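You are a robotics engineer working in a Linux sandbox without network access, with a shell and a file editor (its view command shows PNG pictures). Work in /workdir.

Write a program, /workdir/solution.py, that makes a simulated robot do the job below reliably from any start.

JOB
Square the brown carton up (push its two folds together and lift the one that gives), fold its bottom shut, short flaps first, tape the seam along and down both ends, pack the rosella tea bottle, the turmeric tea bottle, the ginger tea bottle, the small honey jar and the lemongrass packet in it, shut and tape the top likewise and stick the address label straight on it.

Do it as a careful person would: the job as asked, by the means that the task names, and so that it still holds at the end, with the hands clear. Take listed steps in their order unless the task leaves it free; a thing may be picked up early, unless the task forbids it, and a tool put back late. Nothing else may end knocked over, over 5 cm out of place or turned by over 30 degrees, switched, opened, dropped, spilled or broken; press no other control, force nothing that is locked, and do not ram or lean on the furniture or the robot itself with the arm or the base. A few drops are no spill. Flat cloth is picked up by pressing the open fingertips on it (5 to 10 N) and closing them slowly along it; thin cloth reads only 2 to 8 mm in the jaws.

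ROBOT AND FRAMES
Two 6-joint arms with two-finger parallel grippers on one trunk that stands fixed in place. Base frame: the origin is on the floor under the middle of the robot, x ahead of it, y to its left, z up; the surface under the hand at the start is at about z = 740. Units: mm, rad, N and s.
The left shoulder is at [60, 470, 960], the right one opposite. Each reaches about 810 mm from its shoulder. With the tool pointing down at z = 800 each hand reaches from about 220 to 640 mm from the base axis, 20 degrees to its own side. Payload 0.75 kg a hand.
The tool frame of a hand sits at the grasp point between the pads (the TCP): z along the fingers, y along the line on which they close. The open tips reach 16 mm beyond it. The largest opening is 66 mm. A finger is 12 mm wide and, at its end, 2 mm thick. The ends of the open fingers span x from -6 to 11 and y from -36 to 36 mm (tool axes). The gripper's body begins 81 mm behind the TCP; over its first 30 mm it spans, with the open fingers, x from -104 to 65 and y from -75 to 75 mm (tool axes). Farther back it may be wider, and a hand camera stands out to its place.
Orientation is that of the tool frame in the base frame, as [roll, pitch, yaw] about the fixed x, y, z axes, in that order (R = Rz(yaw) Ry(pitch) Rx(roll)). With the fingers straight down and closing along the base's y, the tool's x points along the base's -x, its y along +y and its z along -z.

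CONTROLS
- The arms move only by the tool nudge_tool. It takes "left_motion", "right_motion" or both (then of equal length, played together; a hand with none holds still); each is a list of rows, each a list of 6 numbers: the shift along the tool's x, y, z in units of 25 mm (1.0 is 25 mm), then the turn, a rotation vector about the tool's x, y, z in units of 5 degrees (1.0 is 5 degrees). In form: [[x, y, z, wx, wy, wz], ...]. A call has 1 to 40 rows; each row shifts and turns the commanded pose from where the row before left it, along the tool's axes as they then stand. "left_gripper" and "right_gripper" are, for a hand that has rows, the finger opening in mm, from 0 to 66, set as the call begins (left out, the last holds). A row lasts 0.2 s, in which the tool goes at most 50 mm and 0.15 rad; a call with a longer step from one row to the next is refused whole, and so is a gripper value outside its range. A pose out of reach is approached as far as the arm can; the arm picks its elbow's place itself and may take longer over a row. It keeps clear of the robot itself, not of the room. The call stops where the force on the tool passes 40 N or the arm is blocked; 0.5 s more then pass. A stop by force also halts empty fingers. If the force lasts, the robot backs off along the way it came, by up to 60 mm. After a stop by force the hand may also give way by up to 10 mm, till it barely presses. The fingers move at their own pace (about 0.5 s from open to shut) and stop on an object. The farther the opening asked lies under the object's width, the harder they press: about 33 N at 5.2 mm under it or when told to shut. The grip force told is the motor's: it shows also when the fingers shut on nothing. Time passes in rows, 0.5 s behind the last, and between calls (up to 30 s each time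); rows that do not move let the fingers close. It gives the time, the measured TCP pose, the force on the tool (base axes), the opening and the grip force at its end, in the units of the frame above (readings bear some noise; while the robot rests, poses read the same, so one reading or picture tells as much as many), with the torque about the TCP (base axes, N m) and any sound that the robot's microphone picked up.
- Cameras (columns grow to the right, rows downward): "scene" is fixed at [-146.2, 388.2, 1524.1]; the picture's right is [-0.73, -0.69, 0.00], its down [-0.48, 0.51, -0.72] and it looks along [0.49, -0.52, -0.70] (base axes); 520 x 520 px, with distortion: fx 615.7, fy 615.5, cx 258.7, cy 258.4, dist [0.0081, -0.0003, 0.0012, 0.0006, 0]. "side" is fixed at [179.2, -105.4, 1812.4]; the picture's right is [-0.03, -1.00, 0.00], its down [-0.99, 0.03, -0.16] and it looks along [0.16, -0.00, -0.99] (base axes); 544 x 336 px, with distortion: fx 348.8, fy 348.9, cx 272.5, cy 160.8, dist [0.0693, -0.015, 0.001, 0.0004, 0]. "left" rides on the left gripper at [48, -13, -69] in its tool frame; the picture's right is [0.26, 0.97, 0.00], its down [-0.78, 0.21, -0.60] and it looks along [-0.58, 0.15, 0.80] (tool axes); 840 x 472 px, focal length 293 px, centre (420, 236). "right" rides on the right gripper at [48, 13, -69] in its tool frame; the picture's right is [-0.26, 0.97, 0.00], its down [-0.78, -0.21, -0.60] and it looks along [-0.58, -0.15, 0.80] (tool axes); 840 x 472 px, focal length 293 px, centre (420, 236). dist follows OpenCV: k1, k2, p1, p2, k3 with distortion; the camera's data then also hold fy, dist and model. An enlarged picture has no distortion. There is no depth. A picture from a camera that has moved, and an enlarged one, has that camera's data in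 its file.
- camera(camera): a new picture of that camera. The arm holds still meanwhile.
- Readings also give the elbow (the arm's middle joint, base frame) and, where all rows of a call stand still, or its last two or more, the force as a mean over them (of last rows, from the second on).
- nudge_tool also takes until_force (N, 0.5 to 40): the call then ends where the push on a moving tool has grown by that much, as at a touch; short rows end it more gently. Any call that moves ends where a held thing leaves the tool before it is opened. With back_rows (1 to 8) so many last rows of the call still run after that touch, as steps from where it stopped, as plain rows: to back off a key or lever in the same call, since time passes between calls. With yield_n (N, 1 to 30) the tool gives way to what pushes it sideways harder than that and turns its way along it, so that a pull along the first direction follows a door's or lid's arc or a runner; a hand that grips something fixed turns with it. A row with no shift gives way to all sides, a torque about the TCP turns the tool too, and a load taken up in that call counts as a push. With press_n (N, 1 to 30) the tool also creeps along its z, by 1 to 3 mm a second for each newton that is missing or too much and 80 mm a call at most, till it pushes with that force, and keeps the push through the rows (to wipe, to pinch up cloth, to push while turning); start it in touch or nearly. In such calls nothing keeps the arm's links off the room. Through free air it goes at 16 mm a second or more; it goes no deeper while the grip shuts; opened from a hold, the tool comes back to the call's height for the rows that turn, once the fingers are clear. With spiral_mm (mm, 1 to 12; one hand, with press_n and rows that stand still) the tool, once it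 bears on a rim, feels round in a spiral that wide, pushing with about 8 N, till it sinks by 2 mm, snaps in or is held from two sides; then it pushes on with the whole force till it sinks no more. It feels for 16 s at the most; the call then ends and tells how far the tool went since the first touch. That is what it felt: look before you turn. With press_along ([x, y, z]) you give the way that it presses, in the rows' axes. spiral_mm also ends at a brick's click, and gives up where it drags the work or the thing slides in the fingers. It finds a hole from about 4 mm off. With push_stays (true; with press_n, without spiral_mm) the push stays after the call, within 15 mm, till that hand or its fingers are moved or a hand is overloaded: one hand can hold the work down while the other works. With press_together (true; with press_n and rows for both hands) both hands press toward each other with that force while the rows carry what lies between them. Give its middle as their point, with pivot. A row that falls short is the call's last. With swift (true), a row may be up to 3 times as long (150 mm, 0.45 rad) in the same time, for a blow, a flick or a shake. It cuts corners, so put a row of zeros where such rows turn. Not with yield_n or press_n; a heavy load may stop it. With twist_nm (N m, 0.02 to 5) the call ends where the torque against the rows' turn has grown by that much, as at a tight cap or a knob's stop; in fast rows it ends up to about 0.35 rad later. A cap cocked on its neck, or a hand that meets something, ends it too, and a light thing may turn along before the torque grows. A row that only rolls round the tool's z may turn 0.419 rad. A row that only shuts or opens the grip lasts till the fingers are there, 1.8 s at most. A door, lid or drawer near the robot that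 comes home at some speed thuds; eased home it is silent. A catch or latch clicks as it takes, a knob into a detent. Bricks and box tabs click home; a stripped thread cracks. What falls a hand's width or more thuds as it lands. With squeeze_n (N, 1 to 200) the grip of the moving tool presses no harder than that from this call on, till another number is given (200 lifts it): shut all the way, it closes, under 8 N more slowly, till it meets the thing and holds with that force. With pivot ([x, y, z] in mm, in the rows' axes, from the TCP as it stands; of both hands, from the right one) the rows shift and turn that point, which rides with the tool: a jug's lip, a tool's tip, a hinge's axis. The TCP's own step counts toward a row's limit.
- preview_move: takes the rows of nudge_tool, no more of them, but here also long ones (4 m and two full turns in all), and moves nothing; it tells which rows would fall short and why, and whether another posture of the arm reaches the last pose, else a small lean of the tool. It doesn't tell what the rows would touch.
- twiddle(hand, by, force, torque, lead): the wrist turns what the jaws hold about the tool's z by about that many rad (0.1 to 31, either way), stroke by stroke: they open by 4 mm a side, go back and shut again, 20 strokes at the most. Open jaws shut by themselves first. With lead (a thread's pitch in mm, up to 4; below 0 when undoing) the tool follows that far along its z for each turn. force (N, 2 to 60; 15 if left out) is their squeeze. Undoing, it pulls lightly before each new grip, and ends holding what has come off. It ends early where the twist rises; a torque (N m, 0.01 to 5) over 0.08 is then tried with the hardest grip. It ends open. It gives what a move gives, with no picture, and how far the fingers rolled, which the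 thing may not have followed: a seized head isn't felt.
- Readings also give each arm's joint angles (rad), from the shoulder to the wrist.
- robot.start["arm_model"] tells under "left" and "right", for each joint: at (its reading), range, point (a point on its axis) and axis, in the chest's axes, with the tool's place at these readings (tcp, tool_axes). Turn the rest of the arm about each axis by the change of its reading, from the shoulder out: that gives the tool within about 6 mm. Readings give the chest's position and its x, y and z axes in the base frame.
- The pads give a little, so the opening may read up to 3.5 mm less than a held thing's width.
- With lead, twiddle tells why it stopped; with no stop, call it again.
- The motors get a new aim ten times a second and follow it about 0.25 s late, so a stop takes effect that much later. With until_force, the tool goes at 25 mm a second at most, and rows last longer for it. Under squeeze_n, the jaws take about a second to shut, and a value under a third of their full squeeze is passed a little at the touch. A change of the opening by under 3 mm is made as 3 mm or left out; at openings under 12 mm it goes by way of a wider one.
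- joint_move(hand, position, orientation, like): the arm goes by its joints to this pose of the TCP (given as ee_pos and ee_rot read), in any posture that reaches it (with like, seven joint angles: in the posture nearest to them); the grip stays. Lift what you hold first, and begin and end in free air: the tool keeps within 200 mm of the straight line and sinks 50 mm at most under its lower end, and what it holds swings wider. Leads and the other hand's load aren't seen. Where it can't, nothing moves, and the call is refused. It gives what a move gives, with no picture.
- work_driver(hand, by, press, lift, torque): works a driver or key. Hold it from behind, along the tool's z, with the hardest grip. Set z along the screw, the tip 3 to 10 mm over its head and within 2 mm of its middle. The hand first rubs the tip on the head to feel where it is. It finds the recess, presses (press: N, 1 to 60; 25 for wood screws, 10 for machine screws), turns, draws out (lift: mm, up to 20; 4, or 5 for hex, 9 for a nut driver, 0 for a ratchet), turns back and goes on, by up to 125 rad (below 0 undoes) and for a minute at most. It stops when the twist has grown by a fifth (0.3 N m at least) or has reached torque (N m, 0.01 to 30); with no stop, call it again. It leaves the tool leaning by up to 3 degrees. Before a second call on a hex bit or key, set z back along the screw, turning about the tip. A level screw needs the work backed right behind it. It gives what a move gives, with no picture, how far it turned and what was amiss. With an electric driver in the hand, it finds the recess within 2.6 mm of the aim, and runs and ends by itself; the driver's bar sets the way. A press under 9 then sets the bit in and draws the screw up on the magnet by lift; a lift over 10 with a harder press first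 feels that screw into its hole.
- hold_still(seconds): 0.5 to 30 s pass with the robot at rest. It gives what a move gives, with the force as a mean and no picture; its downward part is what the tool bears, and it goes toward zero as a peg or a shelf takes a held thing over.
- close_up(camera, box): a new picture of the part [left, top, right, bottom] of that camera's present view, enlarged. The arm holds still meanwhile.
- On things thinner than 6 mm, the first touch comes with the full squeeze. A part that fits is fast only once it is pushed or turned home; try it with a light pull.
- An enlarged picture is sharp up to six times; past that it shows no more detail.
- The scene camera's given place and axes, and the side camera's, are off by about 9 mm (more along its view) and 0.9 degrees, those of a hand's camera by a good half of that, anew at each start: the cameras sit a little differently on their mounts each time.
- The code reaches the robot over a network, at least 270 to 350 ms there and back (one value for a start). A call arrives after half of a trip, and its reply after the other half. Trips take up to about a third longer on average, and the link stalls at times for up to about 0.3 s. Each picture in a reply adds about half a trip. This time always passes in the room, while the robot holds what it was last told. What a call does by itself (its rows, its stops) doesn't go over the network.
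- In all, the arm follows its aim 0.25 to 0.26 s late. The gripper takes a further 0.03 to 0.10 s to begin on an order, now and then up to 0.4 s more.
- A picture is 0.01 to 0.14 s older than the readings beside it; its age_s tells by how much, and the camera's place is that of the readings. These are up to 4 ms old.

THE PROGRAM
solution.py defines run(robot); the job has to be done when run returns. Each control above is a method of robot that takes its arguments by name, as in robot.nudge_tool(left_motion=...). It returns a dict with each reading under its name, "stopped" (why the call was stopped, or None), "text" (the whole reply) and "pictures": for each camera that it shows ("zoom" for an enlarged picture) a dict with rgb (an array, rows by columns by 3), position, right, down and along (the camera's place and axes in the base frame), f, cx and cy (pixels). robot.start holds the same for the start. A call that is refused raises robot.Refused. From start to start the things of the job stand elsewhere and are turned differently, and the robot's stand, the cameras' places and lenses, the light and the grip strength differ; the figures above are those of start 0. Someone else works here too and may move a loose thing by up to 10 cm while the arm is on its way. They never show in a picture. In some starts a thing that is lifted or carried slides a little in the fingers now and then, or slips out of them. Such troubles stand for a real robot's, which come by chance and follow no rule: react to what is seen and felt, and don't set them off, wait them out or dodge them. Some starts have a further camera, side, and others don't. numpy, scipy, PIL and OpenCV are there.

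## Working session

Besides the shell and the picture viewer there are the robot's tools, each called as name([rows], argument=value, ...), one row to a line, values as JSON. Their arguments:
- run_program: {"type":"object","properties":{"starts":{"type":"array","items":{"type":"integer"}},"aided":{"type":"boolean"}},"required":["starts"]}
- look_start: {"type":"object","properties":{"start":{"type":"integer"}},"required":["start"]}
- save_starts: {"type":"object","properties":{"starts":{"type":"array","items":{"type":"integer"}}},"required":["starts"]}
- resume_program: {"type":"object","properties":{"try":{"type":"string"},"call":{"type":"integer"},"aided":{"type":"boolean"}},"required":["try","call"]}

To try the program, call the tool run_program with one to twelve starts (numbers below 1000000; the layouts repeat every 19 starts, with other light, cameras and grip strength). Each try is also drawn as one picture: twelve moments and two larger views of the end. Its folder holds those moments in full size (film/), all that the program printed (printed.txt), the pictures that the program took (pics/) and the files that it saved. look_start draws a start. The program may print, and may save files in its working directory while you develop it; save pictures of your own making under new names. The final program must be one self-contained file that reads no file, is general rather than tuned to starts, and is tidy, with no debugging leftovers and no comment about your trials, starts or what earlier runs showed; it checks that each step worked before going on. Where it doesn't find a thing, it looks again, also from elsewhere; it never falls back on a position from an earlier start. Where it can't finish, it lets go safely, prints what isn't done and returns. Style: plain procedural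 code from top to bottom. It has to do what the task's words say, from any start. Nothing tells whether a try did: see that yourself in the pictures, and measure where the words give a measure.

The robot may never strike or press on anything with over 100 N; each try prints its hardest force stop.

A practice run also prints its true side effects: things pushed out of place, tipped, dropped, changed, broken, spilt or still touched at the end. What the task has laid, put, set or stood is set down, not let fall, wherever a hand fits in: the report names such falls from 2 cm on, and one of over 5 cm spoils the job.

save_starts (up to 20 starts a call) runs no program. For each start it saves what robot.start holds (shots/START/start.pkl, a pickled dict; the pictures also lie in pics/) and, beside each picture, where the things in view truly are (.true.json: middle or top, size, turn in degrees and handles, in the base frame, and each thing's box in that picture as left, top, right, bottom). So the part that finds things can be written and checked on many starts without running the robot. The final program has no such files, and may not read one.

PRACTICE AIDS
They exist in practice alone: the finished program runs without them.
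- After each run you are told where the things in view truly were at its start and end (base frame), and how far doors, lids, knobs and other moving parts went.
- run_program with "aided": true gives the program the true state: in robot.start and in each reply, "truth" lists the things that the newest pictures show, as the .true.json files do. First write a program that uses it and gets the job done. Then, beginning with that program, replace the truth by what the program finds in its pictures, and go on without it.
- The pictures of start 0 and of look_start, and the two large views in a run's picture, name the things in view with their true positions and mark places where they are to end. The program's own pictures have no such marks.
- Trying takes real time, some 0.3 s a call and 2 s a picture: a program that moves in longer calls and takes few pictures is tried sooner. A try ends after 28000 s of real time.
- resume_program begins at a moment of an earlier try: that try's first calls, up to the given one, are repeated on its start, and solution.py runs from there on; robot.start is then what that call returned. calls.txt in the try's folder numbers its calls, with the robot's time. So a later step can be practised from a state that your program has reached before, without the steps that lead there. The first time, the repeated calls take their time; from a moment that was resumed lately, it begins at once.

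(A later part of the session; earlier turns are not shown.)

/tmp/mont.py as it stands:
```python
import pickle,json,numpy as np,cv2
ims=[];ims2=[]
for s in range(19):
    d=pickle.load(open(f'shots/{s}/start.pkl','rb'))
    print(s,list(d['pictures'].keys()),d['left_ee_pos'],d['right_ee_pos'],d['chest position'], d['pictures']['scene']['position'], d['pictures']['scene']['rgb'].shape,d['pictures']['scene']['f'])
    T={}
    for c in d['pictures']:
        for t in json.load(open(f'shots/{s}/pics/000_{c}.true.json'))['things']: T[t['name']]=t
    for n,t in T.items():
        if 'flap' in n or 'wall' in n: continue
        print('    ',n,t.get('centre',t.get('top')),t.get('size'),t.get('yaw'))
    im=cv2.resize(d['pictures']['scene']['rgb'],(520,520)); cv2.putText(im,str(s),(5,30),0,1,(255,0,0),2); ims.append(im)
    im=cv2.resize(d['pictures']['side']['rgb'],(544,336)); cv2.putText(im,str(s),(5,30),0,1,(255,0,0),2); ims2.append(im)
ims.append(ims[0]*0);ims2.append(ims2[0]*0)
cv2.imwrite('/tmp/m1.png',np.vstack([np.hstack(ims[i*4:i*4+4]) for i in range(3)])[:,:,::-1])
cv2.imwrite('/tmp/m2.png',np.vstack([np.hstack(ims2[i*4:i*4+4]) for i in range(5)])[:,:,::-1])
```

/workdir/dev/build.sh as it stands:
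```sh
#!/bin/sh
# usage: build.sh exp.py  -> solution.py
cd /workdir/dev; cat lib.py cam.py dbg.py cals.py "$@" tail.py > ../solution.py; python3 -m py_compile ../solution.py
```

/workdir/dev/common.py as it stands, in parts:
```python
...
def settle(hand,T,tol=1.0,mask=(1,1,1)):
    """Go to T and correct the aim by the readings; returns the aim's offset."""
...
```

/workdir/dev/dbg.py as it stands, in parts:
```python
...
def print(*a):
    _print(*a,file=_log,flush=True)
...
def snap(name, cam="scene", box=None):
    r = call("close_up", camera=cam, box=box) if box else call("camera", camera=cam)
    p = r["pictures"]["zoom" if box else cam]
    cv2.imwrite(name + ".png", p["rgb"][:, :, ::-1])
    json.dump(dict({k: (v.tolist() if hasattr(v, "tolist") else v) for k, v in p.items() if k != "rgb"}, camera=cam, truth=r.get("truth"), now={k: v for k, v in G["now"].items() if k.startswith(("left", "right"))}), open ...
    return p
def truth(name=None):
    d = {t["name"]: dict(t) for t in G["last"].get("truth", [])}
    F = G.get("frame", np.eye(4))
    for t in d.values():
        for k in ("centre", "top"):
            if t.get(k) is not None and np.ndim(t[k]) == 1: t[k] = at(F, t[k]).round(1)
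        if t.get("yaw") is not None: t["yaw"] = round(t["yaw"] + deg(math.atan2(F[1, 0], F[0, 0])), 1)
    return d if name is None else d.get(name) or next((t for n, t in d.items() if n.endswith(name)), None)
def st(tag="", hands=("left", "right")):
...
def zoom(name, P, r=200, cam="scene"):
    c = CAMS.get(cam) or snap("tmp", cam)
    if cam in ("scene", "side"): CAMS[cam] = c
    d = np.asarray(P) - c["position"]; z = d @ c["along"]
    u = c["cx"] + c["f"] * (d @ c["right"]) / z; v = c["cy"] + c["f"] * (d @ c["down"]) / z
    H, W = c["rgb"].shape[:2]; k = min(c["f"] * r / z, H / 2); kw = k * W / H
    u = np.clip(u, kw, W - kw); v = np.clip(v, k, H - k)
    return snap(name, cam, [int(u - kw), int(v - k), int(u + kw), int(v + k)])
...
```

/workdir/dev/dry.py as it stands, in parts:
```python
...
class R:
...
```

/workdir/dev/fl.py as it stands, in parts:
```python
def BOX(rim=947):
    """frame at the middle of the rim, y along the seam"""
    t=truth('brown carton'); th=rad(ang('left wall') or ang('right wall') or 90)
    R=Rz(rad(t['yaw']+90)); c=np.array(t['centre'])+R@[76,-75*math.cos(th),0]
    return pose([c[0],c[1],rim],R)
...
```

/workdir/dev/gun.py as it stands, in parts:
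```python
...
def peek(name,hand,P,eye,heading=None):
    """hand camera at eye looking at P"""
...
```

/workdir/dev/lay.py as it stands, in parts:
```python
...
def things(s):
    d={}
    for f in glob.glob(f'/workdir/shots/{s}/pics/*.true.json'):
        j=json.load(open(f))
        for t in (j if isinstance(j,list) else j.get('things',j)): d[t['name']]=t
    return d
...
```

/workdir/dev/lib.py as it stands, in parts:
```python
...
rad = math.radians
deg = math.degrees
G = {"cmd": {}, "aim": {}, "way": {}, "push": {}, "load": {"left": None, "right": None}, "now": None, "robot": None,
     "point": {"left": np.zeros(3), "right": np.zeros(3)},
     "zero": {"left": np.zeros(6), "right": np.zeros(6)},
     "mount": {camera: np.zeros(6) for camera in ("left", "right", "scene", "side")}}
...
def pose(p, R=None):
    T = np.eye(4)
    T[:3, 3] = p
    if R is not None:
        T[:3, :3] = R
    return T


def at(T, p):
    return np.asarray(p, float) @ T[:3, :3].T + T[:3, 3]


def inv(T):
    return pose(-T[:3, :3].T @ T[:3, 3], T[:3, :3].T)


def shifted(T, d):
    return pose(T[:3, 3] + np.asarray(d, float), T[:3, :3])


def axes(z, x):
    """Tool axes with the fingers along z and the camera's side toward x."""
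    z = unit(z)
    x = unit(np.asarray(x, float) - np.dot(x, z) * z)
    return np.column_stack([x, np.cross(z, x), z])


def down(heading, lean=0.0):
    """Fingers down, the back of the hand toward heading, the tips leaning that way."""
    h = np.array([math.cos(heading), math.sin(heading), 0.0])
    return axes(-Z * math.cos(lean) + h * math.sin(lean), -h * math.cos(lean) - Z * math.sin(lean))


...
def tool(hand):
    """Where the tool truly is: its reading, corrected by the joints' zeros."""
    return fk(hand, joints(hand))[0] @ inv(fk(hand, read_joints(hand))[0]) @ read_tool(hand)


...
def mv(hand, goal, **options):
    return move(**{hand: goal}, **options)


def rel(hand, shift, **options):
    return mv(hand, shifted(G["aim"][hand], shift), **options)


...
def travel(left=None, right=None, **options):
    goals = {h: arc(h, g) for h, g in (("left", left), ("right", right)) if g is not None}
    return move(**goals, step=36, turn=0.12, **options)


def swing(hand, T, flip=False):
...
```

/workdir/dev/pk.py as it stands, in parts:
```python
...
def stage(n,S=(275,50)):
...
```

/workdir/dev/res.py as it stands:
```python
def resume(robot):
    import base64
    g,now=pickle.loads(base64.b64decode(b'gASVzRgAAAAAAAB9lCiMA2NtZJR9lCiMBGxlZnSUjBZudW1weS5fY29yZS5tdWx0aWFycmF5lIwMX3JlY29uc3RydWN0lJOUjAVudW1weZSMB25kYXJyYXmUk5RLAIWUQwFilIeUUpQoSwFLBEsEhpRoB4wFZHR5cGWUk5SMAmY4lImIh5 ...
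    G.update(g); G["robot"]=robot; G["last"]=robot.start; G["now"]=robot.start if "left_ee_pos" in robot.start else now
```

View /tmp/a.png

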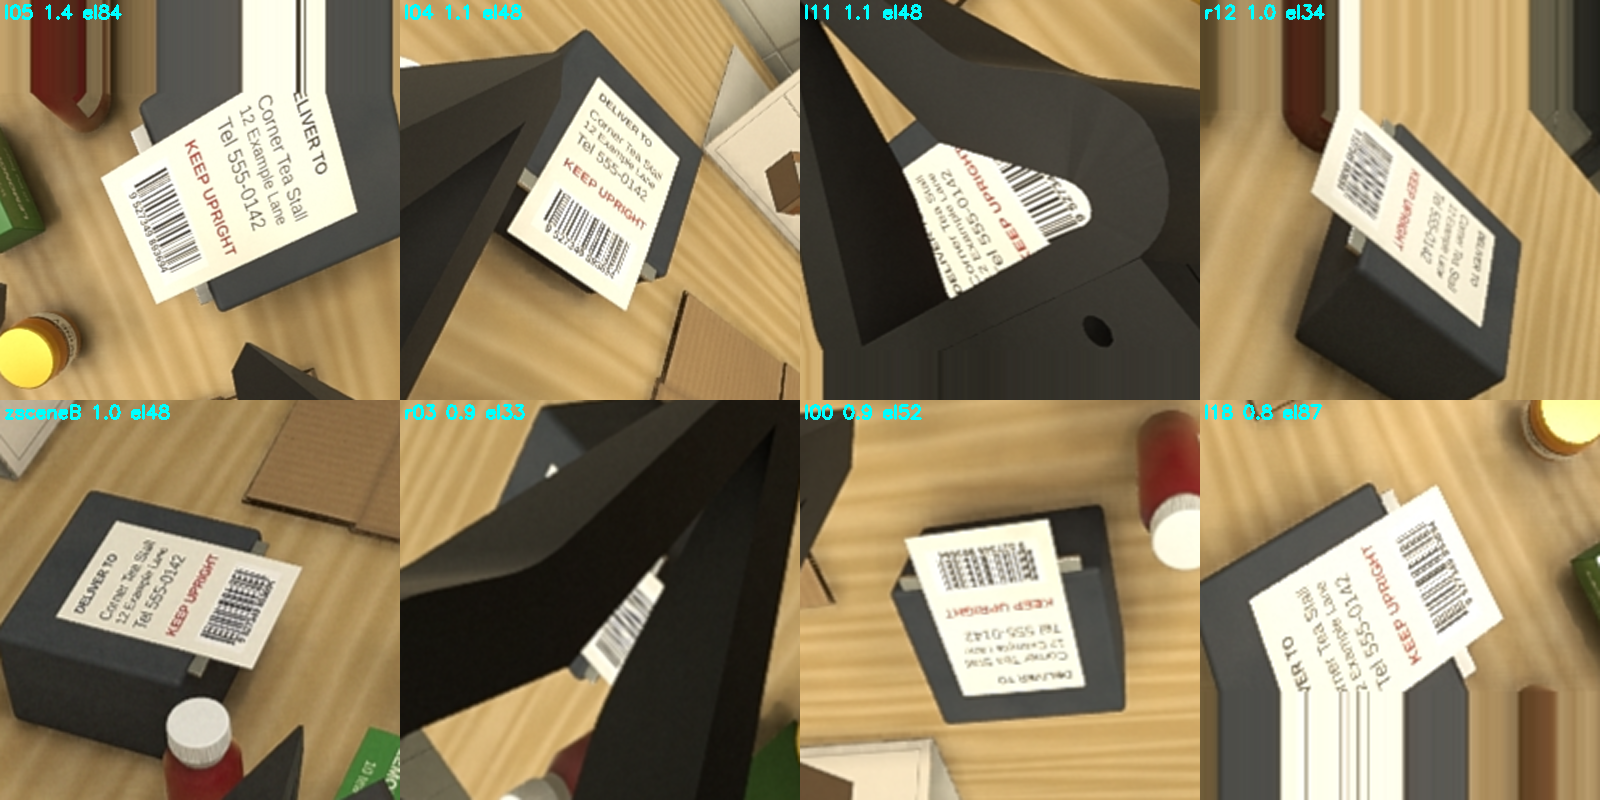

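```bash
cd /workdir/dev; cat > lb.py <<'E'
def flat_hand(p,heading,inc,side=1):
    """closing axis upright, fingertips' end at p"""
    h=np.array([math.cos(heading),math.sin(heading),0]); R=axes(h*math.cos(inc)-Z*math.sin(inc),side*np.cross(Z,h))
    return pose(np.asarray(p)-R@[2,0,15],R)
def lab(tag=''):
    t=truth('address label'); print(tag,'label',t and {k:t[k] for k in t if k not in('name','box','size')},G['now'].get('heard'))
def take_label(inc=20,deep=14):
    snap('tmp','side'); t=truth('address label'); hd=rad(t['yaw']+90); h=np.array([math.cos(hd),math.sin(hd),0]); p=np.array(t['centre'])+h*(deep-57)
    T=flat_hand(p,hd,rad(inc))
    swing('left',shifted(T,-30*h+[0,0,130])); mv('left',shifted(T,-30*h),grip=24,step=15); o=settle('left',shifted(T,-25*h),1.0); T=shifted(T,o)
    peek('a0','right',p,p+[10,-170,70])
    mv('left',T,step=4); st('at',['left']); snap('a1','right'); snap('a1l','left')
    rel('left',[0,0,0],grip=0,rest=5,squeeze_n=200); st('grip',['left']); snap('a2','right'); lab()
    for d in ((-5,8),(-15,25),(-35,55),(-60,90)):
        mv('left',shifted(T,d[0]*h+[0,0,d[1]]),step=4); st(d,['left']); snap(f'a3_{d[1]:02d}','right'); lab()
    snap('a4','left')
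E
cat > e33.py <<'E'
def run(robot):
    resume(robot); take_label()
E
./mkres.py 54 14 187; ./build.sh common.py sq.py st.py fl.py gun.py lb.py res.py e33.py; ./dry.py 54 14 187
```

```text
/workdir/runs/054_start14 calls 187 rec 28 index 27 close_up
dry: calls 13 time 427 | last:  label {'centre': array([477.7, 176.2, 815. ]), 'yaw': -89.2, 'tilt': 0, 'foot_top_z': [814.0, 816.0]} None
```

resume_program(try="054_start14", call=187, aided=true)

```text
start 14: the program ran to its end; ended at 439 s after 23 calls; force stops 0; side effects: order turmeric is still touched; order ginger is still touched; picture: runs/062_start14/film.png
truly, at the start (base frame, mm): brown carton middle [363.0, -75.0, 742.0], turned -90.0 degrees; rosella tea bottle middle [421.0, 278.0, 795.0], turned 113.0 degrees; brown carton inside top [303.0, -75.0, 818.0], turned -90.0 degrees; turmeric tea bottle middle [247.0, 180.0, 795.0], turned -92.0 degrees; ginger tea bottle middle [251.0, 255.0, 795.0], turned -106.0 degrees; small honey jar middle [316.0, 140.0, 772.0], turned 88.0 degrees; lemongrass packet middle [334.0, 259.0, 770.0], turned 87.0 degrees; address label middle [478.0, 175.0, 815.0], turned -90.0 degrees; brown carton left wall middle [363.0, -40.0, 748.0], turned to 2.0 degrees (shut 90.0, open 0.0); brown carton left bottom flap middle [263.0, -40.0, 748.0], turned to 0.0 degrees (shut 90.0, open 0.0); brown carton front bottom flap middle [259.0, -75.0, 742.0], turned to 0.0 degrees (shut 90.0, open 0.0); brown carton left top flap middle [463.0, -40.0, 748.0], turned to 0.0 degrees (shut 90.0, open 0.0); brown carton front top flap middle [467.0, -75.0, 742.0], turned to 0.0 degrees (shut 90.0, open 0.0); brown carton back wall middle [363.0, -225.0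, 751.0], turned to 178.0 degrees (shut 90.0, open 0.0); brown carton back bottom flap middle [259.0, -225.0, 751.0], turned to 0.0 degrees (shut 90.0, open 0.0); brown carton back top flap middle [467.0, -225.0, 751.0], turned to 0.0 degrees (shut 90.0, open 0.0)
truly, at the end (base frame, mm): brown carton middle [288.0, -121.0, 881.0], turned 2.0 degrees; rosella tea bottle middle [421.0, 278.0, 795.0], turned 113.0 degrees; brown carton inside top [286.0, -44.0, 941.0], turned 2.0 degrees; turmeric tea bottle middle [216.0, 207.0, 793.0], turned -80.0 degrees; ginger tea bottle middle [247.0, 256.0, 796.0], turned -106.0 degrees; small honey jar middle [333.0, 124.0, 772.0], turned 99.0 degrees; lemongrass packet middle [334.0, 259.0, 770.0], turned 87.0 degrees; address label middle [478.0, 175.0, 815.0], turned -90.0 degrees; brown carton right wall middle [399.0, -41.0, 881.0], turned to 88.4 degrees (shut 90.0, open 0.0); brown carton right top flap middle [399.0, -41.0, 782.0], turned to 0.0 degrees (shut 90.0, open 0.0); label feeder middle [504.0, 175.0, 777.0], turned -90.0 degrees; brown carton right bottom flap middle [361.0, -41.0, 942.0], turned to 92.1 degrees (shut 90.0, open 0.0); brown carton back wall middle [287.0, 33.0, 881.0], turned to 91.6 degrees (shut 90.0, open 0.0); brown carton back top flap middle [287.0, 32.0, 778.0], turned to 1.2 degrees (shut 90.0, open 0.0); brown carton back bottom flap middle [288.0, -5.0, 947.0], turned to 90.3 degrees (shut 90.0, open 0.0); brown carton front bottom flap middle [287.0, -83.0, 947.0], turned to 90.2 degrees (shut 90.0, open 0.0)
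truly, parts that move: brown carton left wall turns from 90 (shut) to 0 (open) degrees: 2 at the start, 2 to 87.4 on the way, 87.4 at the end; brown carton left bottom flap turns from 90 (shut) to 0 (open) degrees: 0 at the start, 0 to 91.1 on the way, 91.1 at the end; brown carton front bottom flap turns from 90 (shut) to 0 (open) degrees: 0 at the start, 0 to 90.3 on the way, 90.2 at the end; brown carton left top flap turns from 90 (shut) to 0 (open) degrees: 0 at the start, 0 to 0 on the way, -0 at the end; brown carton front top flap turns from 90 (shut) to 0 (open) degrees: 0 at the start, -0.8 to 1.4 on the way, -0.8 at the end; brown carton back wall turns from 90 (shut) to 0 (open) degrees: 178 at the start, 91.6 to 178 on the way, 91.6 at the end; brown carton back bottom flap turns from 90 (shut) to 0 (open) degrees: 0 at the start, 0 to 90.4 on the way, 90.3 at the end; brown carton back top flap turns from 90 (shut) to 0 (open) degrees: 0 at the start, -0.2 to 1.3 on the way, 1.2 at the end
```

```bash
cd /workdir/dev; ./log | cut -c1-220; ./mont.py -c 3 -w 520 'a*'
```

```text
## /workdir/runs/062_start14
at t=419 |l [403 156 853] e=[0. 0. 0.] F=[1 -1 -1] g=24 STOP stopped in row 10 (left hand): the arm was blocked (hand on something outside); the comman <the left wrist leant on something, up to 43 N: > <hardest press of 
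grip t=422 |l [403 156 853] e=[-0.1 0.1 -0.] F=[1 -3 -2] g=0 <the left wrist leant on something, up to 7 N: > <hardest press of base, trunk or arm so far: 44 N>
 label {'centre': array([477.7, 176.2, 815.]), 'yaw': -89.2, 'tilt': 0, 'foot_top_z': [814.0, 816.0]} None
(-5, 8) t=425 |l [405 154 857] e=[0. 0. 0.] F=[0 1 -1] g=0 STOP stopped in row 11 (left hand): the arm was blocked (hand on something outside); the comman <the left wrist leant on something, up to 45 N: > <hardest press 
 label {'centre': array([477.7, 176.2, 815.]), 'yaw': -89.2, 'tilt': 0, 'foot_top_z': [814.0, 816.0]} None
(-15, 25) t=429 |l [406 152 860] e=[0. 0. 0.] F=[-1 1 1] g=0 STOP stopped in row 12 (left hand): the arm was blocked (hand on something outside); the comman <the left wrist leant on something, up to 43 N: > <hardest pres
 label {'centre': array([477.7, 176.2, 815.]), 'yaw': -89.2, 'tilt': 0, 'foot_top_z': [814.0, 816.0]} None
(-35, 55) t=432 |l [399 157 858] e=[0. 0. 0.] F=[0 2 1] g=0 STOP stopped in row 12 (left hand): the arm was blocked (hand on something outside); the comman <the left wrist leant on something, up to 43 N: > <hardest press
 label {'centre': array([477.7, 176.2, 815.]), 'yaw': -89.2, 'tilt': 0, 'foot_top_z': [814.0, 816.0]} None
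(-60, 90) t=438 |l [356 204 836] e=[3. -3.5 6.] F=[4 -4 3] g=0 <the left wrist leant on something, up to 18 N: > <hardest press of base, trunk or arm so far: 44 N>
 label {'centre': array([477.7, 176.2, 815.]), 'yaw': -89.2, 'tilt': 0, 'foot_top_z': [814.0, 816.0]} None
['/workdir/runs/062_start14'] 9
```

View /tmp/a.png

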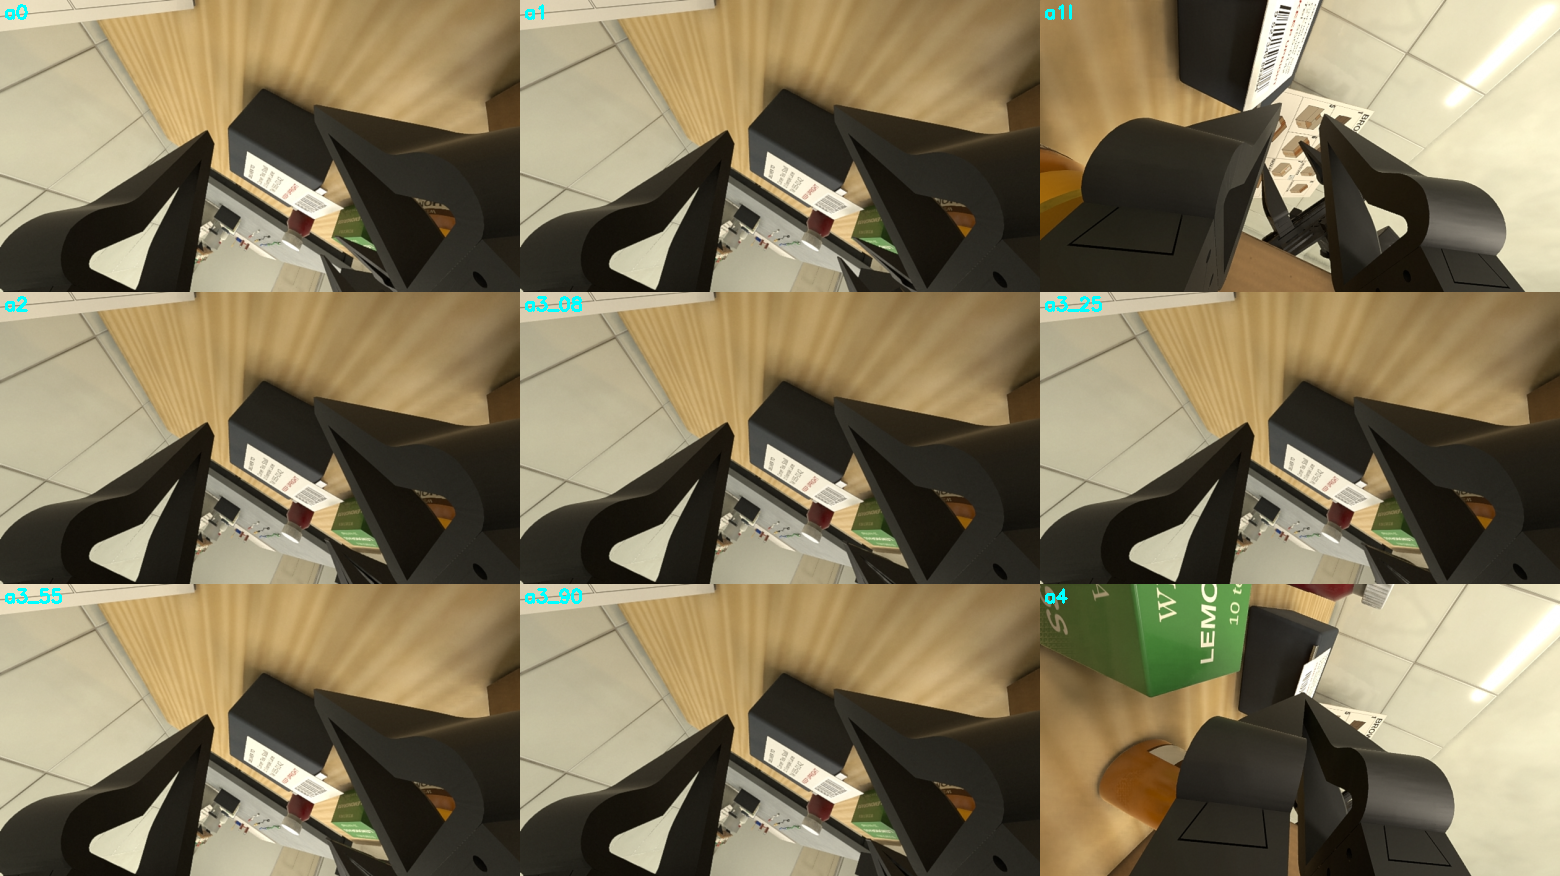

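```bash
cd /workdir/dev; python3 lay.py && python3 - <<'E'
from lay import things
import numpy as np
for s in range(19):
    t=things(s); f=lambda n:(f"({t[n]['centre'][0]:.0f},{t[n]['centre'][1]:.0f})" if n in t else '-')
    g=[n for n in t if 'gun' in n]
    print(s,'C',f('brown carton'),t['brown carton']['yaw'],'L',f('address label'),t.get('address label',{}).get('yaw'),'G',g and (f(g[0]),t[g[0]]['yaw']),'B',f('rosella tea bottle'),f('turmeric tea bottle'),f('ginger tea bottle'),'J',f('small honey jar'),'P',f('lemongrass packet'),t.get('lemongrass packet',{}).get('yaw'))
E
```

```text
0 C (363,-175) -90.0 L (478,75) -90.0 G [] B (433,181) (262,-6) (250,204) J (338,15) P (336,215) 102.0Traceback (most recent call last):
  File "<stdin>", line 6, in <module>
KeyError: 'brown carton'
```

View /tmp/a.png

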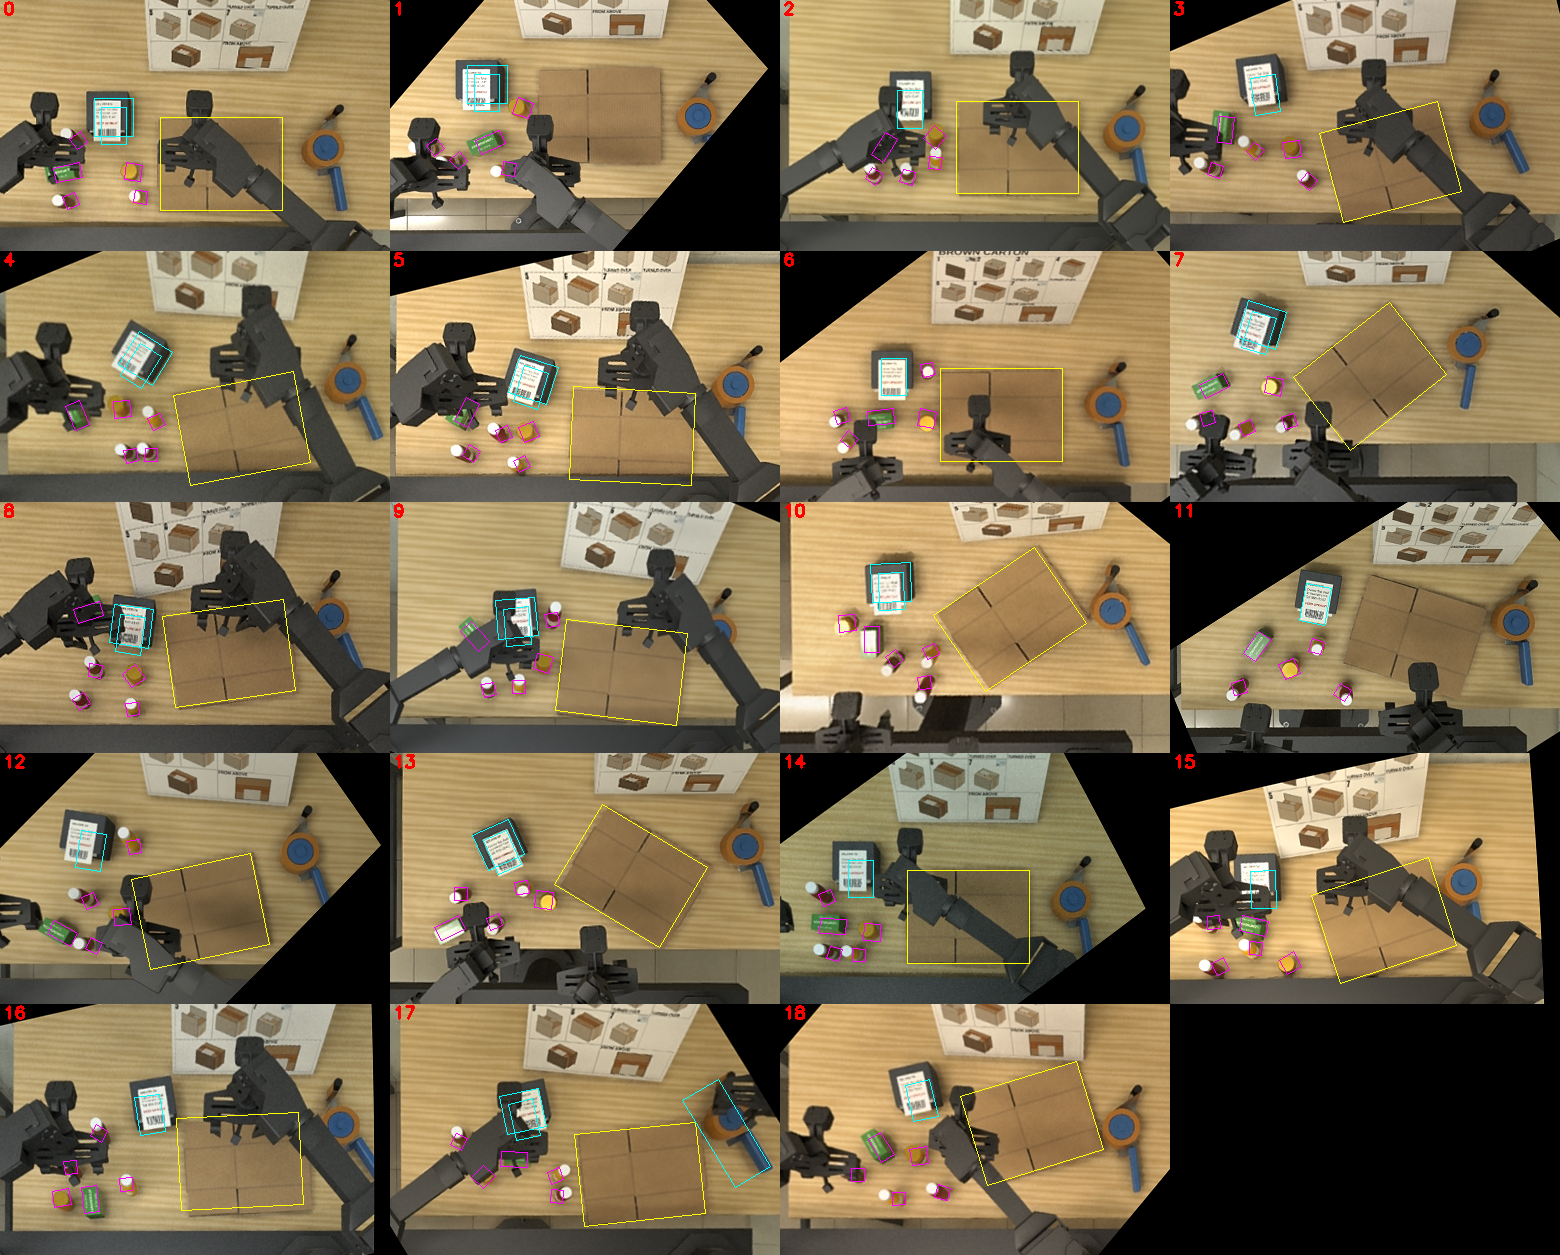

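```bash
cd /workdir/dev; python3 - <<'E'
s=open('lb.py').read()
s=s.replace("    peek('a0','right',p,p+[10,-170,70])\n","").replace("snap('a1','right'); ","").replace("snap('a2','right')","snap('a2','left')").replace("snap(f'a3_{d[1]:02d}','right')","snap(f'a3_{d[1]:02d}','left')").replace("    snap('a4','left')\n","    zoom('a4',at(tool('left'),[0,0,40]),130); zoom('a5',at(tool('left'),[0,0,40]),110,'side')\n")
open('lb.py','w').write(s)
E
cat > e33.py <<'E'
def run(robot):
    resume(robot); swing('left',G['aim']['left']); stage('small honey jar',(330,380)); stage('turmeric tea bottle',(420,380)); take_label()
E
./build.sh common.py sq.py st.py fl.py gun.py pk.py lb.py res.py e33.py; ./dry.py 54 14 187
```

```text
dry: calls 38 time 469 | last:  label {'centre': array([477.7, 176.2, 815. ]), 'yaw': -89.2, 'tilt': 0, 'foot_top_z': [814.0, 816.0]} None
```

resume_program(try="054_start14", call=187, aided=true)

```text
start 14: the program ran to its end; ended at 474 s after 53 calls; force stops 0; side effects: order label is still touched; picture: runs/063_start14/film.png
truly, at the start (base frame, mm): brown carton middle [363.0, -75.0, 742.0], turned -90.0 degrees; rosella tea bottle middle [421.0, 278.0, 795.0], turned 113.0 degrees; brown carton inside top [303.0, -75.0, 818.0], turned -90.0 degrees; turmeric tea bottle middle [247.0, 180.0, 795.0], turned -92.0 degrees; ginger tea bottle middle [251.0, 255.0, 795.0], turned -106.0 degrees; small honey jar middle [316.0, 140.0, 772.0], turned 88.0 degrees; lemongrass packet middle [334.0, 259.0, 770.0], turned 87.0 degrees; address label middle [478.0, 175.0, 815.0], turned -90.0 degrees; brown carton left wall middle [363.0, -40.0, 748.0], turned to 2.0 degrees (shut 90.0, open 0.0); brown carton left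 bottom flap middle [263.0, -40.0, 748.0], turned to 0.0 degrees (shut 90.0, open 0.0); brown carton front bottom flap middle [259.0, -75.0, 742.0], turned to 0.0 degrees (shut 90.0, open 0.0); brown carton left top flap middle [463.0, -40.0, 748.0], turned to 0.0 degrees (shut 90.0, open 0.0); brown carton front top flap middle [467.0, -75.0, 742.0], turned to 0.0 degrees (shut 90.0, open 0.0); brown carton back wall middle [363.0, -225.0, 751.0], turned to 178.0 degrees (shut 90.0, open 0.0); brown carton back bottom flap middle [259.0, -225.0, 751.0], turned to 0.0 degrees (shut 90.0, open 0.0); brown carton back top flap middle [467.0, -225.0, 751.0], turned to 0.0 degrees (shut 90.0, open 0.0)
truly, at the end (base frame, mm): brown carton middle [288.0, -185.0, 881.0], turned -33.0 degrees; rosella tea bottle middle [421.0, 278.0, 795.0], turned 113.0 degrees; brown carton inside top [329.0, -121.0, 941.0], turned -33.0 degrees; turmeric tea bottle middle [422.0, 379.0, 796.0], turned -95.0 degrees; ginger tea bottle middle [251.0, 255.0, 795.0], turned -106.0 degrees; small honey jar middle [331.0, 379.0, 772.0], turned 80.0 degrees; lemongrass packet middle [334.0, 259.0, 770.0], turned 87.0 degrees; address label middle [410.0, 173.0, 882.0], turned -90.0 degrees; blue tape gun middle [376.0, -473.0, 769.0], turned 9.0 degrees; label feeder middle [504.0, 175.0, 777.0], turned -90.0 degrees; brown carton back wall middle [376.0, -60.0, 881.0], turned to 92.6 degrees (shut 90.0, open 0.0); brown carton left wall middle [238.0, -62.0, 881.0], turned to 87.4 degrees (shut 90.0, open 0.0); brown carton back bottom flap middle [356.0, -92.0, 947.0], turned to 90.4 degrees (shut 90.0, open 0.0); brown carton back top flap middle [376.0, -60.0, 778.0], turned to -0.2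 degrees (shut 90.0, open 0.0); brown carton left bottom flap middle [269.0, -84.0, 942.0], turned to 91.1 degrees (shut 90.0, open 0.0); brown carton left top flap middle [238.0, -62.0, 782.0], turned to -0.0 degrees (shut 90.0, open 0.0)
truly, parts that move: brown carton left wall turns from 90 (shut) to 0 (open) degrees: 2 at the start, 2 to 87.4 on the way, 87.4 at the end; brown carton left bottom flap turns from 90 (shut) to 0 (open) degrees: 0 at the start, 0 to 91.1 on the way, 91.1 at the end; brown carton front bottom flap turns from 90 (shut) to 0 (open) degrees: 0 at the start, 0 to 90.3 on the way, 90.3 at the end; brown carton left top flap turns from 90 (shut) to 0 (open) degrees: 0 at the start, 0 to 0 on the way, -0 at the end; brown carton front top flap turns from 90 (shut) to 0 (open) degrees: 0 at the start, 0 to 1.4 on the way, 1.4 at the end; brown carton back wall turns from 90 (shut) to 0 (open) degrees: 178 at the start, 92.6 to 178 on the way, 92.6 at the end; brown carton back bottom flap turns from 90 (shut) to 0 (open) degrees: 0 at the start, 0 to 90.4 on the way, 90.4 at the end; brown carton back top flap turns from 90 (shut) to 0 (open) degrees: 0 at the start, -0.2 to 0 on the way, -0.2 at the end
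```

```bash
cd /workdir/dev; ./log | cut -c1-220; ./mont.py -c 3 -w 480 a1l a2 a3_08 a3_90 a4 a5
```

```text
## /workdir/runs/063_start14
 small honey jar (array([316.2, 138.8, 772.]), 88.8, 0)
 small honey jar (array([316.2, 138.8, 772.]), 88.8, 0)
 small honey jar (array([316.2, 138.8, 772.]), 88.8, 0)
grip t=403 |l [316 139 798] e=[-0.8 0.7 -1.5] F=[-1 2 1] g=48
set t=412 |l [331 380 799] e=[0.8 0.3 1.4] F=[0 0 9] g=48
 turmeric tea bottle (array([246.6, 177.7, 795.]), -91.2, 0)
 turmeric tea bottle (array([246.6, 177.7, 795.]), -91.2, 0)
 turmeric tea bottle (array([246.6, 177.7, 795.]), -91.2, 0)
grip t=431 |l [247 179 845] e=[-0.4 -1.3 -0.5] F=[1 -2 2] g=29
set t=440 |l [421 380 845] e=[1.1 -0.3 2.2] F=[-1 0 9] g=29
at t=457 |l [421 174 821] e=[-1.4 1.4 -1.5] F=[-4 5 4] g=24
grip t=459 |l [422 174 824] e=[-0.5 1.3 1.3] F=[-6 7 11] g=1
 label {'centre': array([477.7, 176.2, 819.]), 'yaw': -89.2, 'tilt': 0, 'foot_top_z': [815.0, 823.0]} None
(-5, 8) t=461 |l [418 171 830] e=[0.5 -1.2 0.1] F=[3 -6 -7] g=0
 label {'centre': array([473.7, 173.1, 823.]), 'yaw': -90.2, 'tilt': 3, 'foot_top_z': [815.0, 831.0]} None
(-15, 25) t=464 |l [407 172 848] e=[0.4 -0. 0.3] F=[4 -6 -6] g=0
 label {'centre': array([461.7, 174.9, 831.]), 'yaw': -89.2, 'tilt': 17, 'foot_top_z': [815.0, 848.0]} None
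(-35, 55) t=467 |l [388 171 877] e=[0.7 -0.6 -0.1] F=[3 -5 -6] g=0
 label {'centre': array([435.7, 172.6, 848.]), 'yaw': -89.2, 'tilt': 35, 'foot_top_z': [818.0, 878.0]} None
(-60, 90) t=471 |l [362 171 912] e=[-0.4 -0.3 -0.2] F=[3 -6 -5] g=0
 label {'centre': array([409.7, 172.2, 882.]), 'yaw': -89.2, 'tilt': 35, 'foot_top_z': [853.0, 912.0]} None
['/workdir/runs/063_start14'] 6
```

View /tmp/a.png

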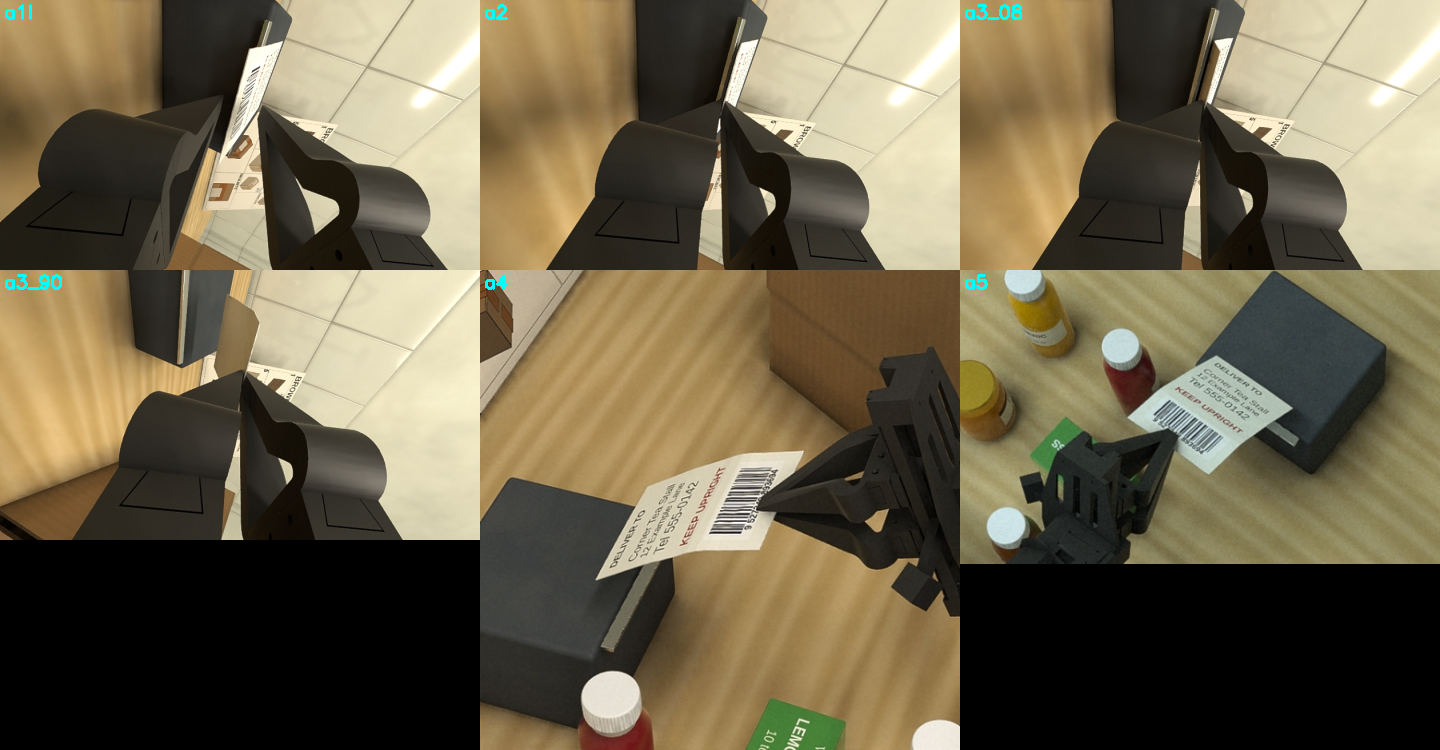

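```bash
cd /workdir/dev; wc -l ../runs/063_start14/calls.txt; python3 - <<'E'
import cv2,numpy as np
f=cv2.imread('/workdir/runs/063_start14/film.png'); print(f.shape)
a=f[int(f.shape[0]*0.55):]
a=cv2.resize(a,(1000,int(a.shape[0]*1000/a.shape[1])))
b=cv2.imread('/workdir/runs/033_start14/zsceneA.png'); b=cv2.resize(b,(a.shape[0],a.shape[0]))
cv2.imwrite('/tmp/a.png',np.hstack([a,b]))
E
```

```text
240 ../runs/063_start14/calls.txt
(1000, 1280, 3)
```

View /tmp/a.png

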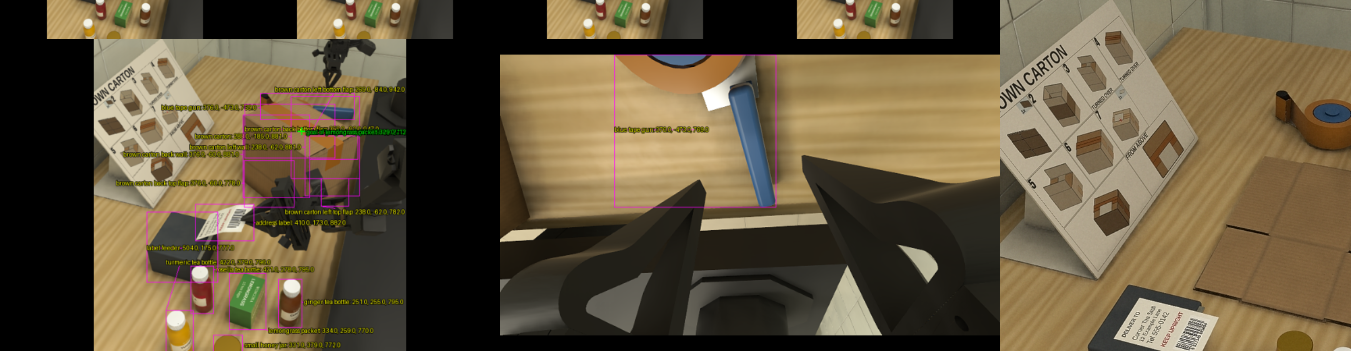

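```bash
cd /workdir/dev; python3 - <<'E'
import cv2,numpy as np
a=cv2.imread('/workdir/runs/033_start14/zsideA.png'); print(a.shape)
b=cv2.imread('/workdir/runs/033_start5/zsideA.png')
cv2.imwrite('/tmp/a.png',np.hstack([cv2.resize(x,None,fx=1.45,fy=1.45,interpolation=cv2.INTER_CUBIC) for x in (a,b)]))
E
```

```text
(333, 544, 3)
```

View /tmp/a.png

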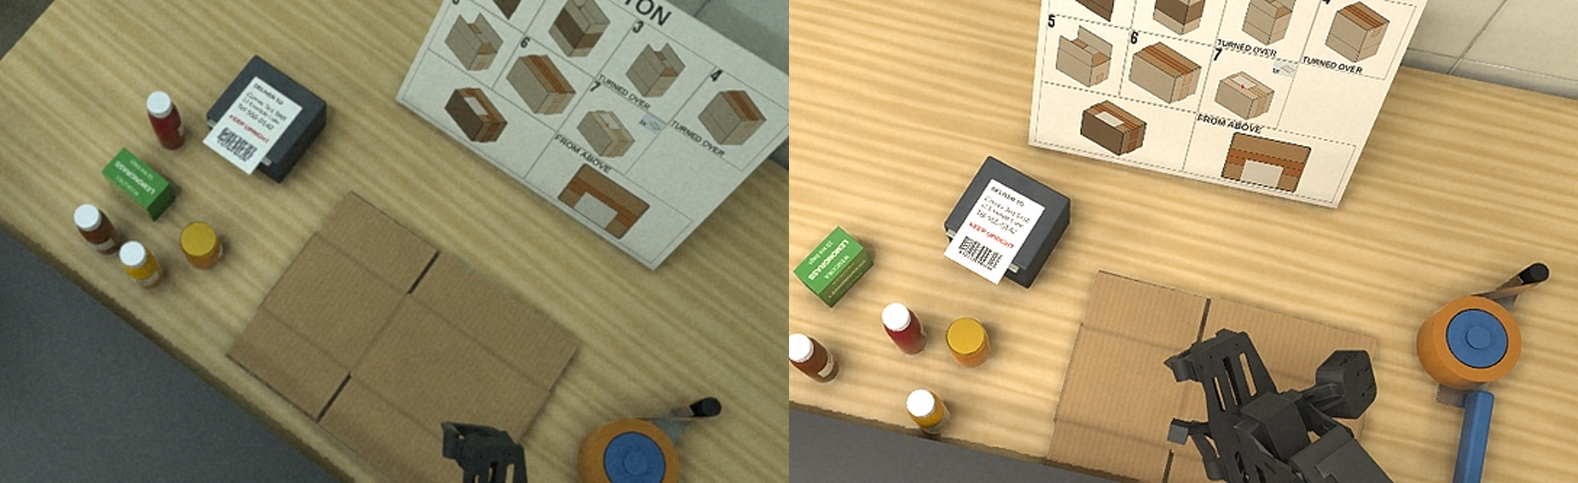

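```bash
cd /workdir/dev; cat >> lb.py <<'E'
def lay_label(B,top,x=-35,deep=14):
    hd=math.atan2(-B[1,1],-B[0,1]); L=114-deep-0.5
    def T(h,back=0,inc=22): return flat_hand(at(B,[x,-57+math.sqrt(L*L-min(h,62)**2)+back,top+h]),hd,rad(inc))
    def seen(tag):
        st(tag); t=truth('address label'); print('   ',at(inv(B),t['centre']),round(t['yaw']-deg(hd)+90,1),t['tilt'],t['foot_top_z'],{k:t[k] for k in t if k not in('name','box','size','centre','yaw','tilt','foot_top_z')})
    rel('left',[-20,-20,T(100)[2,3]-G['aim']['left'][2,3]],step=12); travel(left=T(100)); o=settle('left',T(78),1.0); seen('over'); zoom('b0',at(B,[x,0,20]),130,'side')
    for h in (60,45,30,18,10):
        mv('left',shifted(T(h),o),step=4); seen(h)
    zoom('b1',at(B,[x,0,20]),130,'side')
    R=B[:3,:3]@down(rad(90),rad(25))
    def P(y,z): return pose(at(B,[x,y,top+z])-R@[4,0,16],R)
    travel(right=P(-45,50),grip=44)
    def press(y,F=8):
        mv('right',P(y,12),step=10); mv('right',P(y,1),step=4); mv('right',P(y,0),push=[0,0,-F],rest=3); seen(f'press {y}')
    press(-38); mv('right',P(-38,12),step=6); press(0); zoom('b2',at(B,[x,0,20]),130,'side')
    rel('left',[0,0,0],grip=12,rest=3); seen('open')
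    for b in (10,20,35,60): mv('left',shifted(T(12,b),o),step=3); seen(f'back {b}')
    rel('left',[-20,60,70]); zoom('b3',at(B,[x,0,20]),130,'side')
    mv('right',P(0,12),step=6); press(38); mv('right',P(38,12),step=6); rel('right',[0,-150,60]); travel(left=pose([330,480,950],down(0))); seen('end')
    zoom('b4',at(B,[x,0,20]),130,'side'); zoom('b5',at(B,[x,0,0]),110)
E
cat > e34.py <<'E'
def run(robot):
    resume(robot); snap('tmp','side'); B=BOX(); print(B[:3,3],B[:3,0]); lay_label(B,2)
E
./mkres.py 63 14 240; ./build.sh common.py sq.py st.py fl.py gun.py pk.py lb.py res.py e34.py; ./dry.py 63 14 240; head -4 /tmp/dry/log.txt | cut -c1-200
```

```text
/workdir/runs/063_start14 calls 240 rec 53 index 52 close_up
dry: calls 32 time 545 | last:     [290.8  95.7 -65. ] 32.9 35 [852.0, 912.0] {}
[ 336.3 -124.   947. ] [0.5 0.8 0. ]
over t=482 |l [ 285 -139 1039] e=[-1.  -1.6 10.3] F=[ 3 -6 -5] g=0 |r [ 326 -501  882] e=[ 4.8 -1.1  7.4] F=[ 2  0 -5] g=60
    [290.8  95.7 -65. ] 32.9 35 [852.0, 912.0] {}
60 t=484 |l [ 288 -134 1009] e=[1.2 0.2 4.2] F=[ 3 -6 -5] g=0 |r [ 326 -501  882] e=[ 4.8 -1.1  7.4] F=[ 2  0 -5] g=60
```

resume_program(try="063_start14", call=240, aided=true)

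```text
start 14: the program ran to its end; ended at 547 s after 40 calls; force stops 0; side effects: none; picture: runs/064_start14/film.png
truly, at the start (base frame, mm): brown carton middle [363.0, -75.0, 742.0], turned -90.0 degrees; rosella tea bottle middle [421.0, 278.0, 795.0], turned 113.0 degrees; brown carton inside top [303.0, -75.0, 818.0], turned -90.0 degrees; turmeric tea bottle middle [247.0, 180.0, 795.0], turned -92.0 degrees; ginger tea bottle middle [251.0, 255.0, 795.0], turned -106.0 degrees; small honey jar middle [316.0, 140.0, 772.0], turned 88.0 degrees; lemongrass packet middle [334.0, 259.0, 770.0], turned 87.0 degrees; address label middle [478.0, 175.0, 815.0], turned -90.0 degrees; brown carton left wall middle [363.0, -40.0, 748.0], turned to 2.0 degrees (shut 90.0, open 0.0); brown carton left bottom flap middle [263.0, -40.0, 748.0], turned to 0.0 degrees (shut 90.0, open 0.0); brown carton front bottom flap middle [259.0, -75.0, 742.0], turned to 0.0 degrees (shut 90.0, open 0.0); brown carton left top flap middle [463.0, -40.0, 748.0], turned to 0.0 degrees (shut 90.0, open 0.0); brown carton front top flap middle [467.0, -75.0, 742.0], turned to 0.0 degrees (shut 90.0, open 0.0); brown carton back wall middle [363.0, -225.0, 751.0], turned to 178.0 degrees (shut 90.0, open 0.0); brown carton back bottom flap middle [259.0, -225.0, 751.0], turned to 0.0 degrees (shut 90.0, open 0.0); brown carton back top flap middle [467.0, -225.0, 751.0], turned to 0.0 degrees (shut 90.0, open 0.0)
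truly, at the end (base frame, mm): brown carton middle [287.0, -185.0, 881.0], turned -33.0 degrees; rosella tea bottle middle [421.0, 278.0, 795.0], turned 113.0 degrees; brown carton inside top [328.0, -120.0, 941.0], turned -33.0 degrees; turmeric tea bottle middle [422.0, 379.0, 796.0], turned -95.0 degrees; ginger tea bottle middle [251.0, 255.0, 795.0], turned -106.0 degrees; small honey jar middle [331.0, 379.0, 772.0], turned 80.0 degrees; lemongrass packet middle [334.0, 259.0, 770.0], turned 87.0 degrees; address label middle [312.0, -155.0, 949.0], turned -123.0 degrees; brown carton front bottom flap middle [307.0, -152.0, 947.0], turned to 90.2 degrees (shut 90.0, open 0.0); brown carton right bottom flap middle [394.0, -160.0, 942.0], turned to 92.3 degrees (shut 90.0, open 0.0); brown carton left bottom flap middle [268.0, -83.0, 943.0], turned to 91.1 degrees (shut 90.0, open 0.0); brown carton back bottom flap middle [355.0, -91.0, 947.0], turned to 90.3 degrees (shut 90.0, open 0.0); brown carton right wall middle [425.0, -182.0, 881.0], turned to 87.4 degrees (shut 90.0, open 0.0); brown carton left wall middle [237.0, -61.0, 881.0], turned to 87.4 degrees (shut 90.0, open 0.0); brown carton front top flap middle [287.0, -184.0, 778.0], turned to 1.5 degrees (shut 90.0, open 0.0); brown carton back wall middle [375.0, -59.0, 881.0], turned to 92.6 degrees (shut 90.0, open 0.0)
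truly, parts that move: brown carton left wall turns from 90 (shut) to 0 (open) degrees: 2 at the start, 2 to 87.4 on the way, 87.4 at the end; brown carton left bottom flap turns from 90 (shut) to 0 (open) degrees: 0 at the start, 0 to 91.1 on the way, 91.1 at the end; brown carton front bottom flap turns from 90 (shut) to 0 (open) degrees: 0 at the start, 0 to 90.3 on the way, 90.2 at the end; brown carton left top flap turns from 90 (shut) to 0 (open) degrees: 0 at the start, 0 to 0 on the way, -0 at the end; brown carton front top flap turns from 90 (shut) to 0 (open) degrees: 0 at the start, 0 to 1.5 on the way, 1.5 at the end; brown carton back wall turns from 90 (shut) to 0 (open) degrees: 178 at the start, 92.6 to 178 on the way, 92.6 at the end; brown carton back bottom flap turns from 90 (shut) to 0 (open) degrees: 0 at the start, 0 to 90.4 on the way, 90.3 at the end; brown carton back top flap turns from 90 (shut) to 0 (open) degrees: 0 at the start, -0.2 to 0 on the way, -0.2 at the end
```

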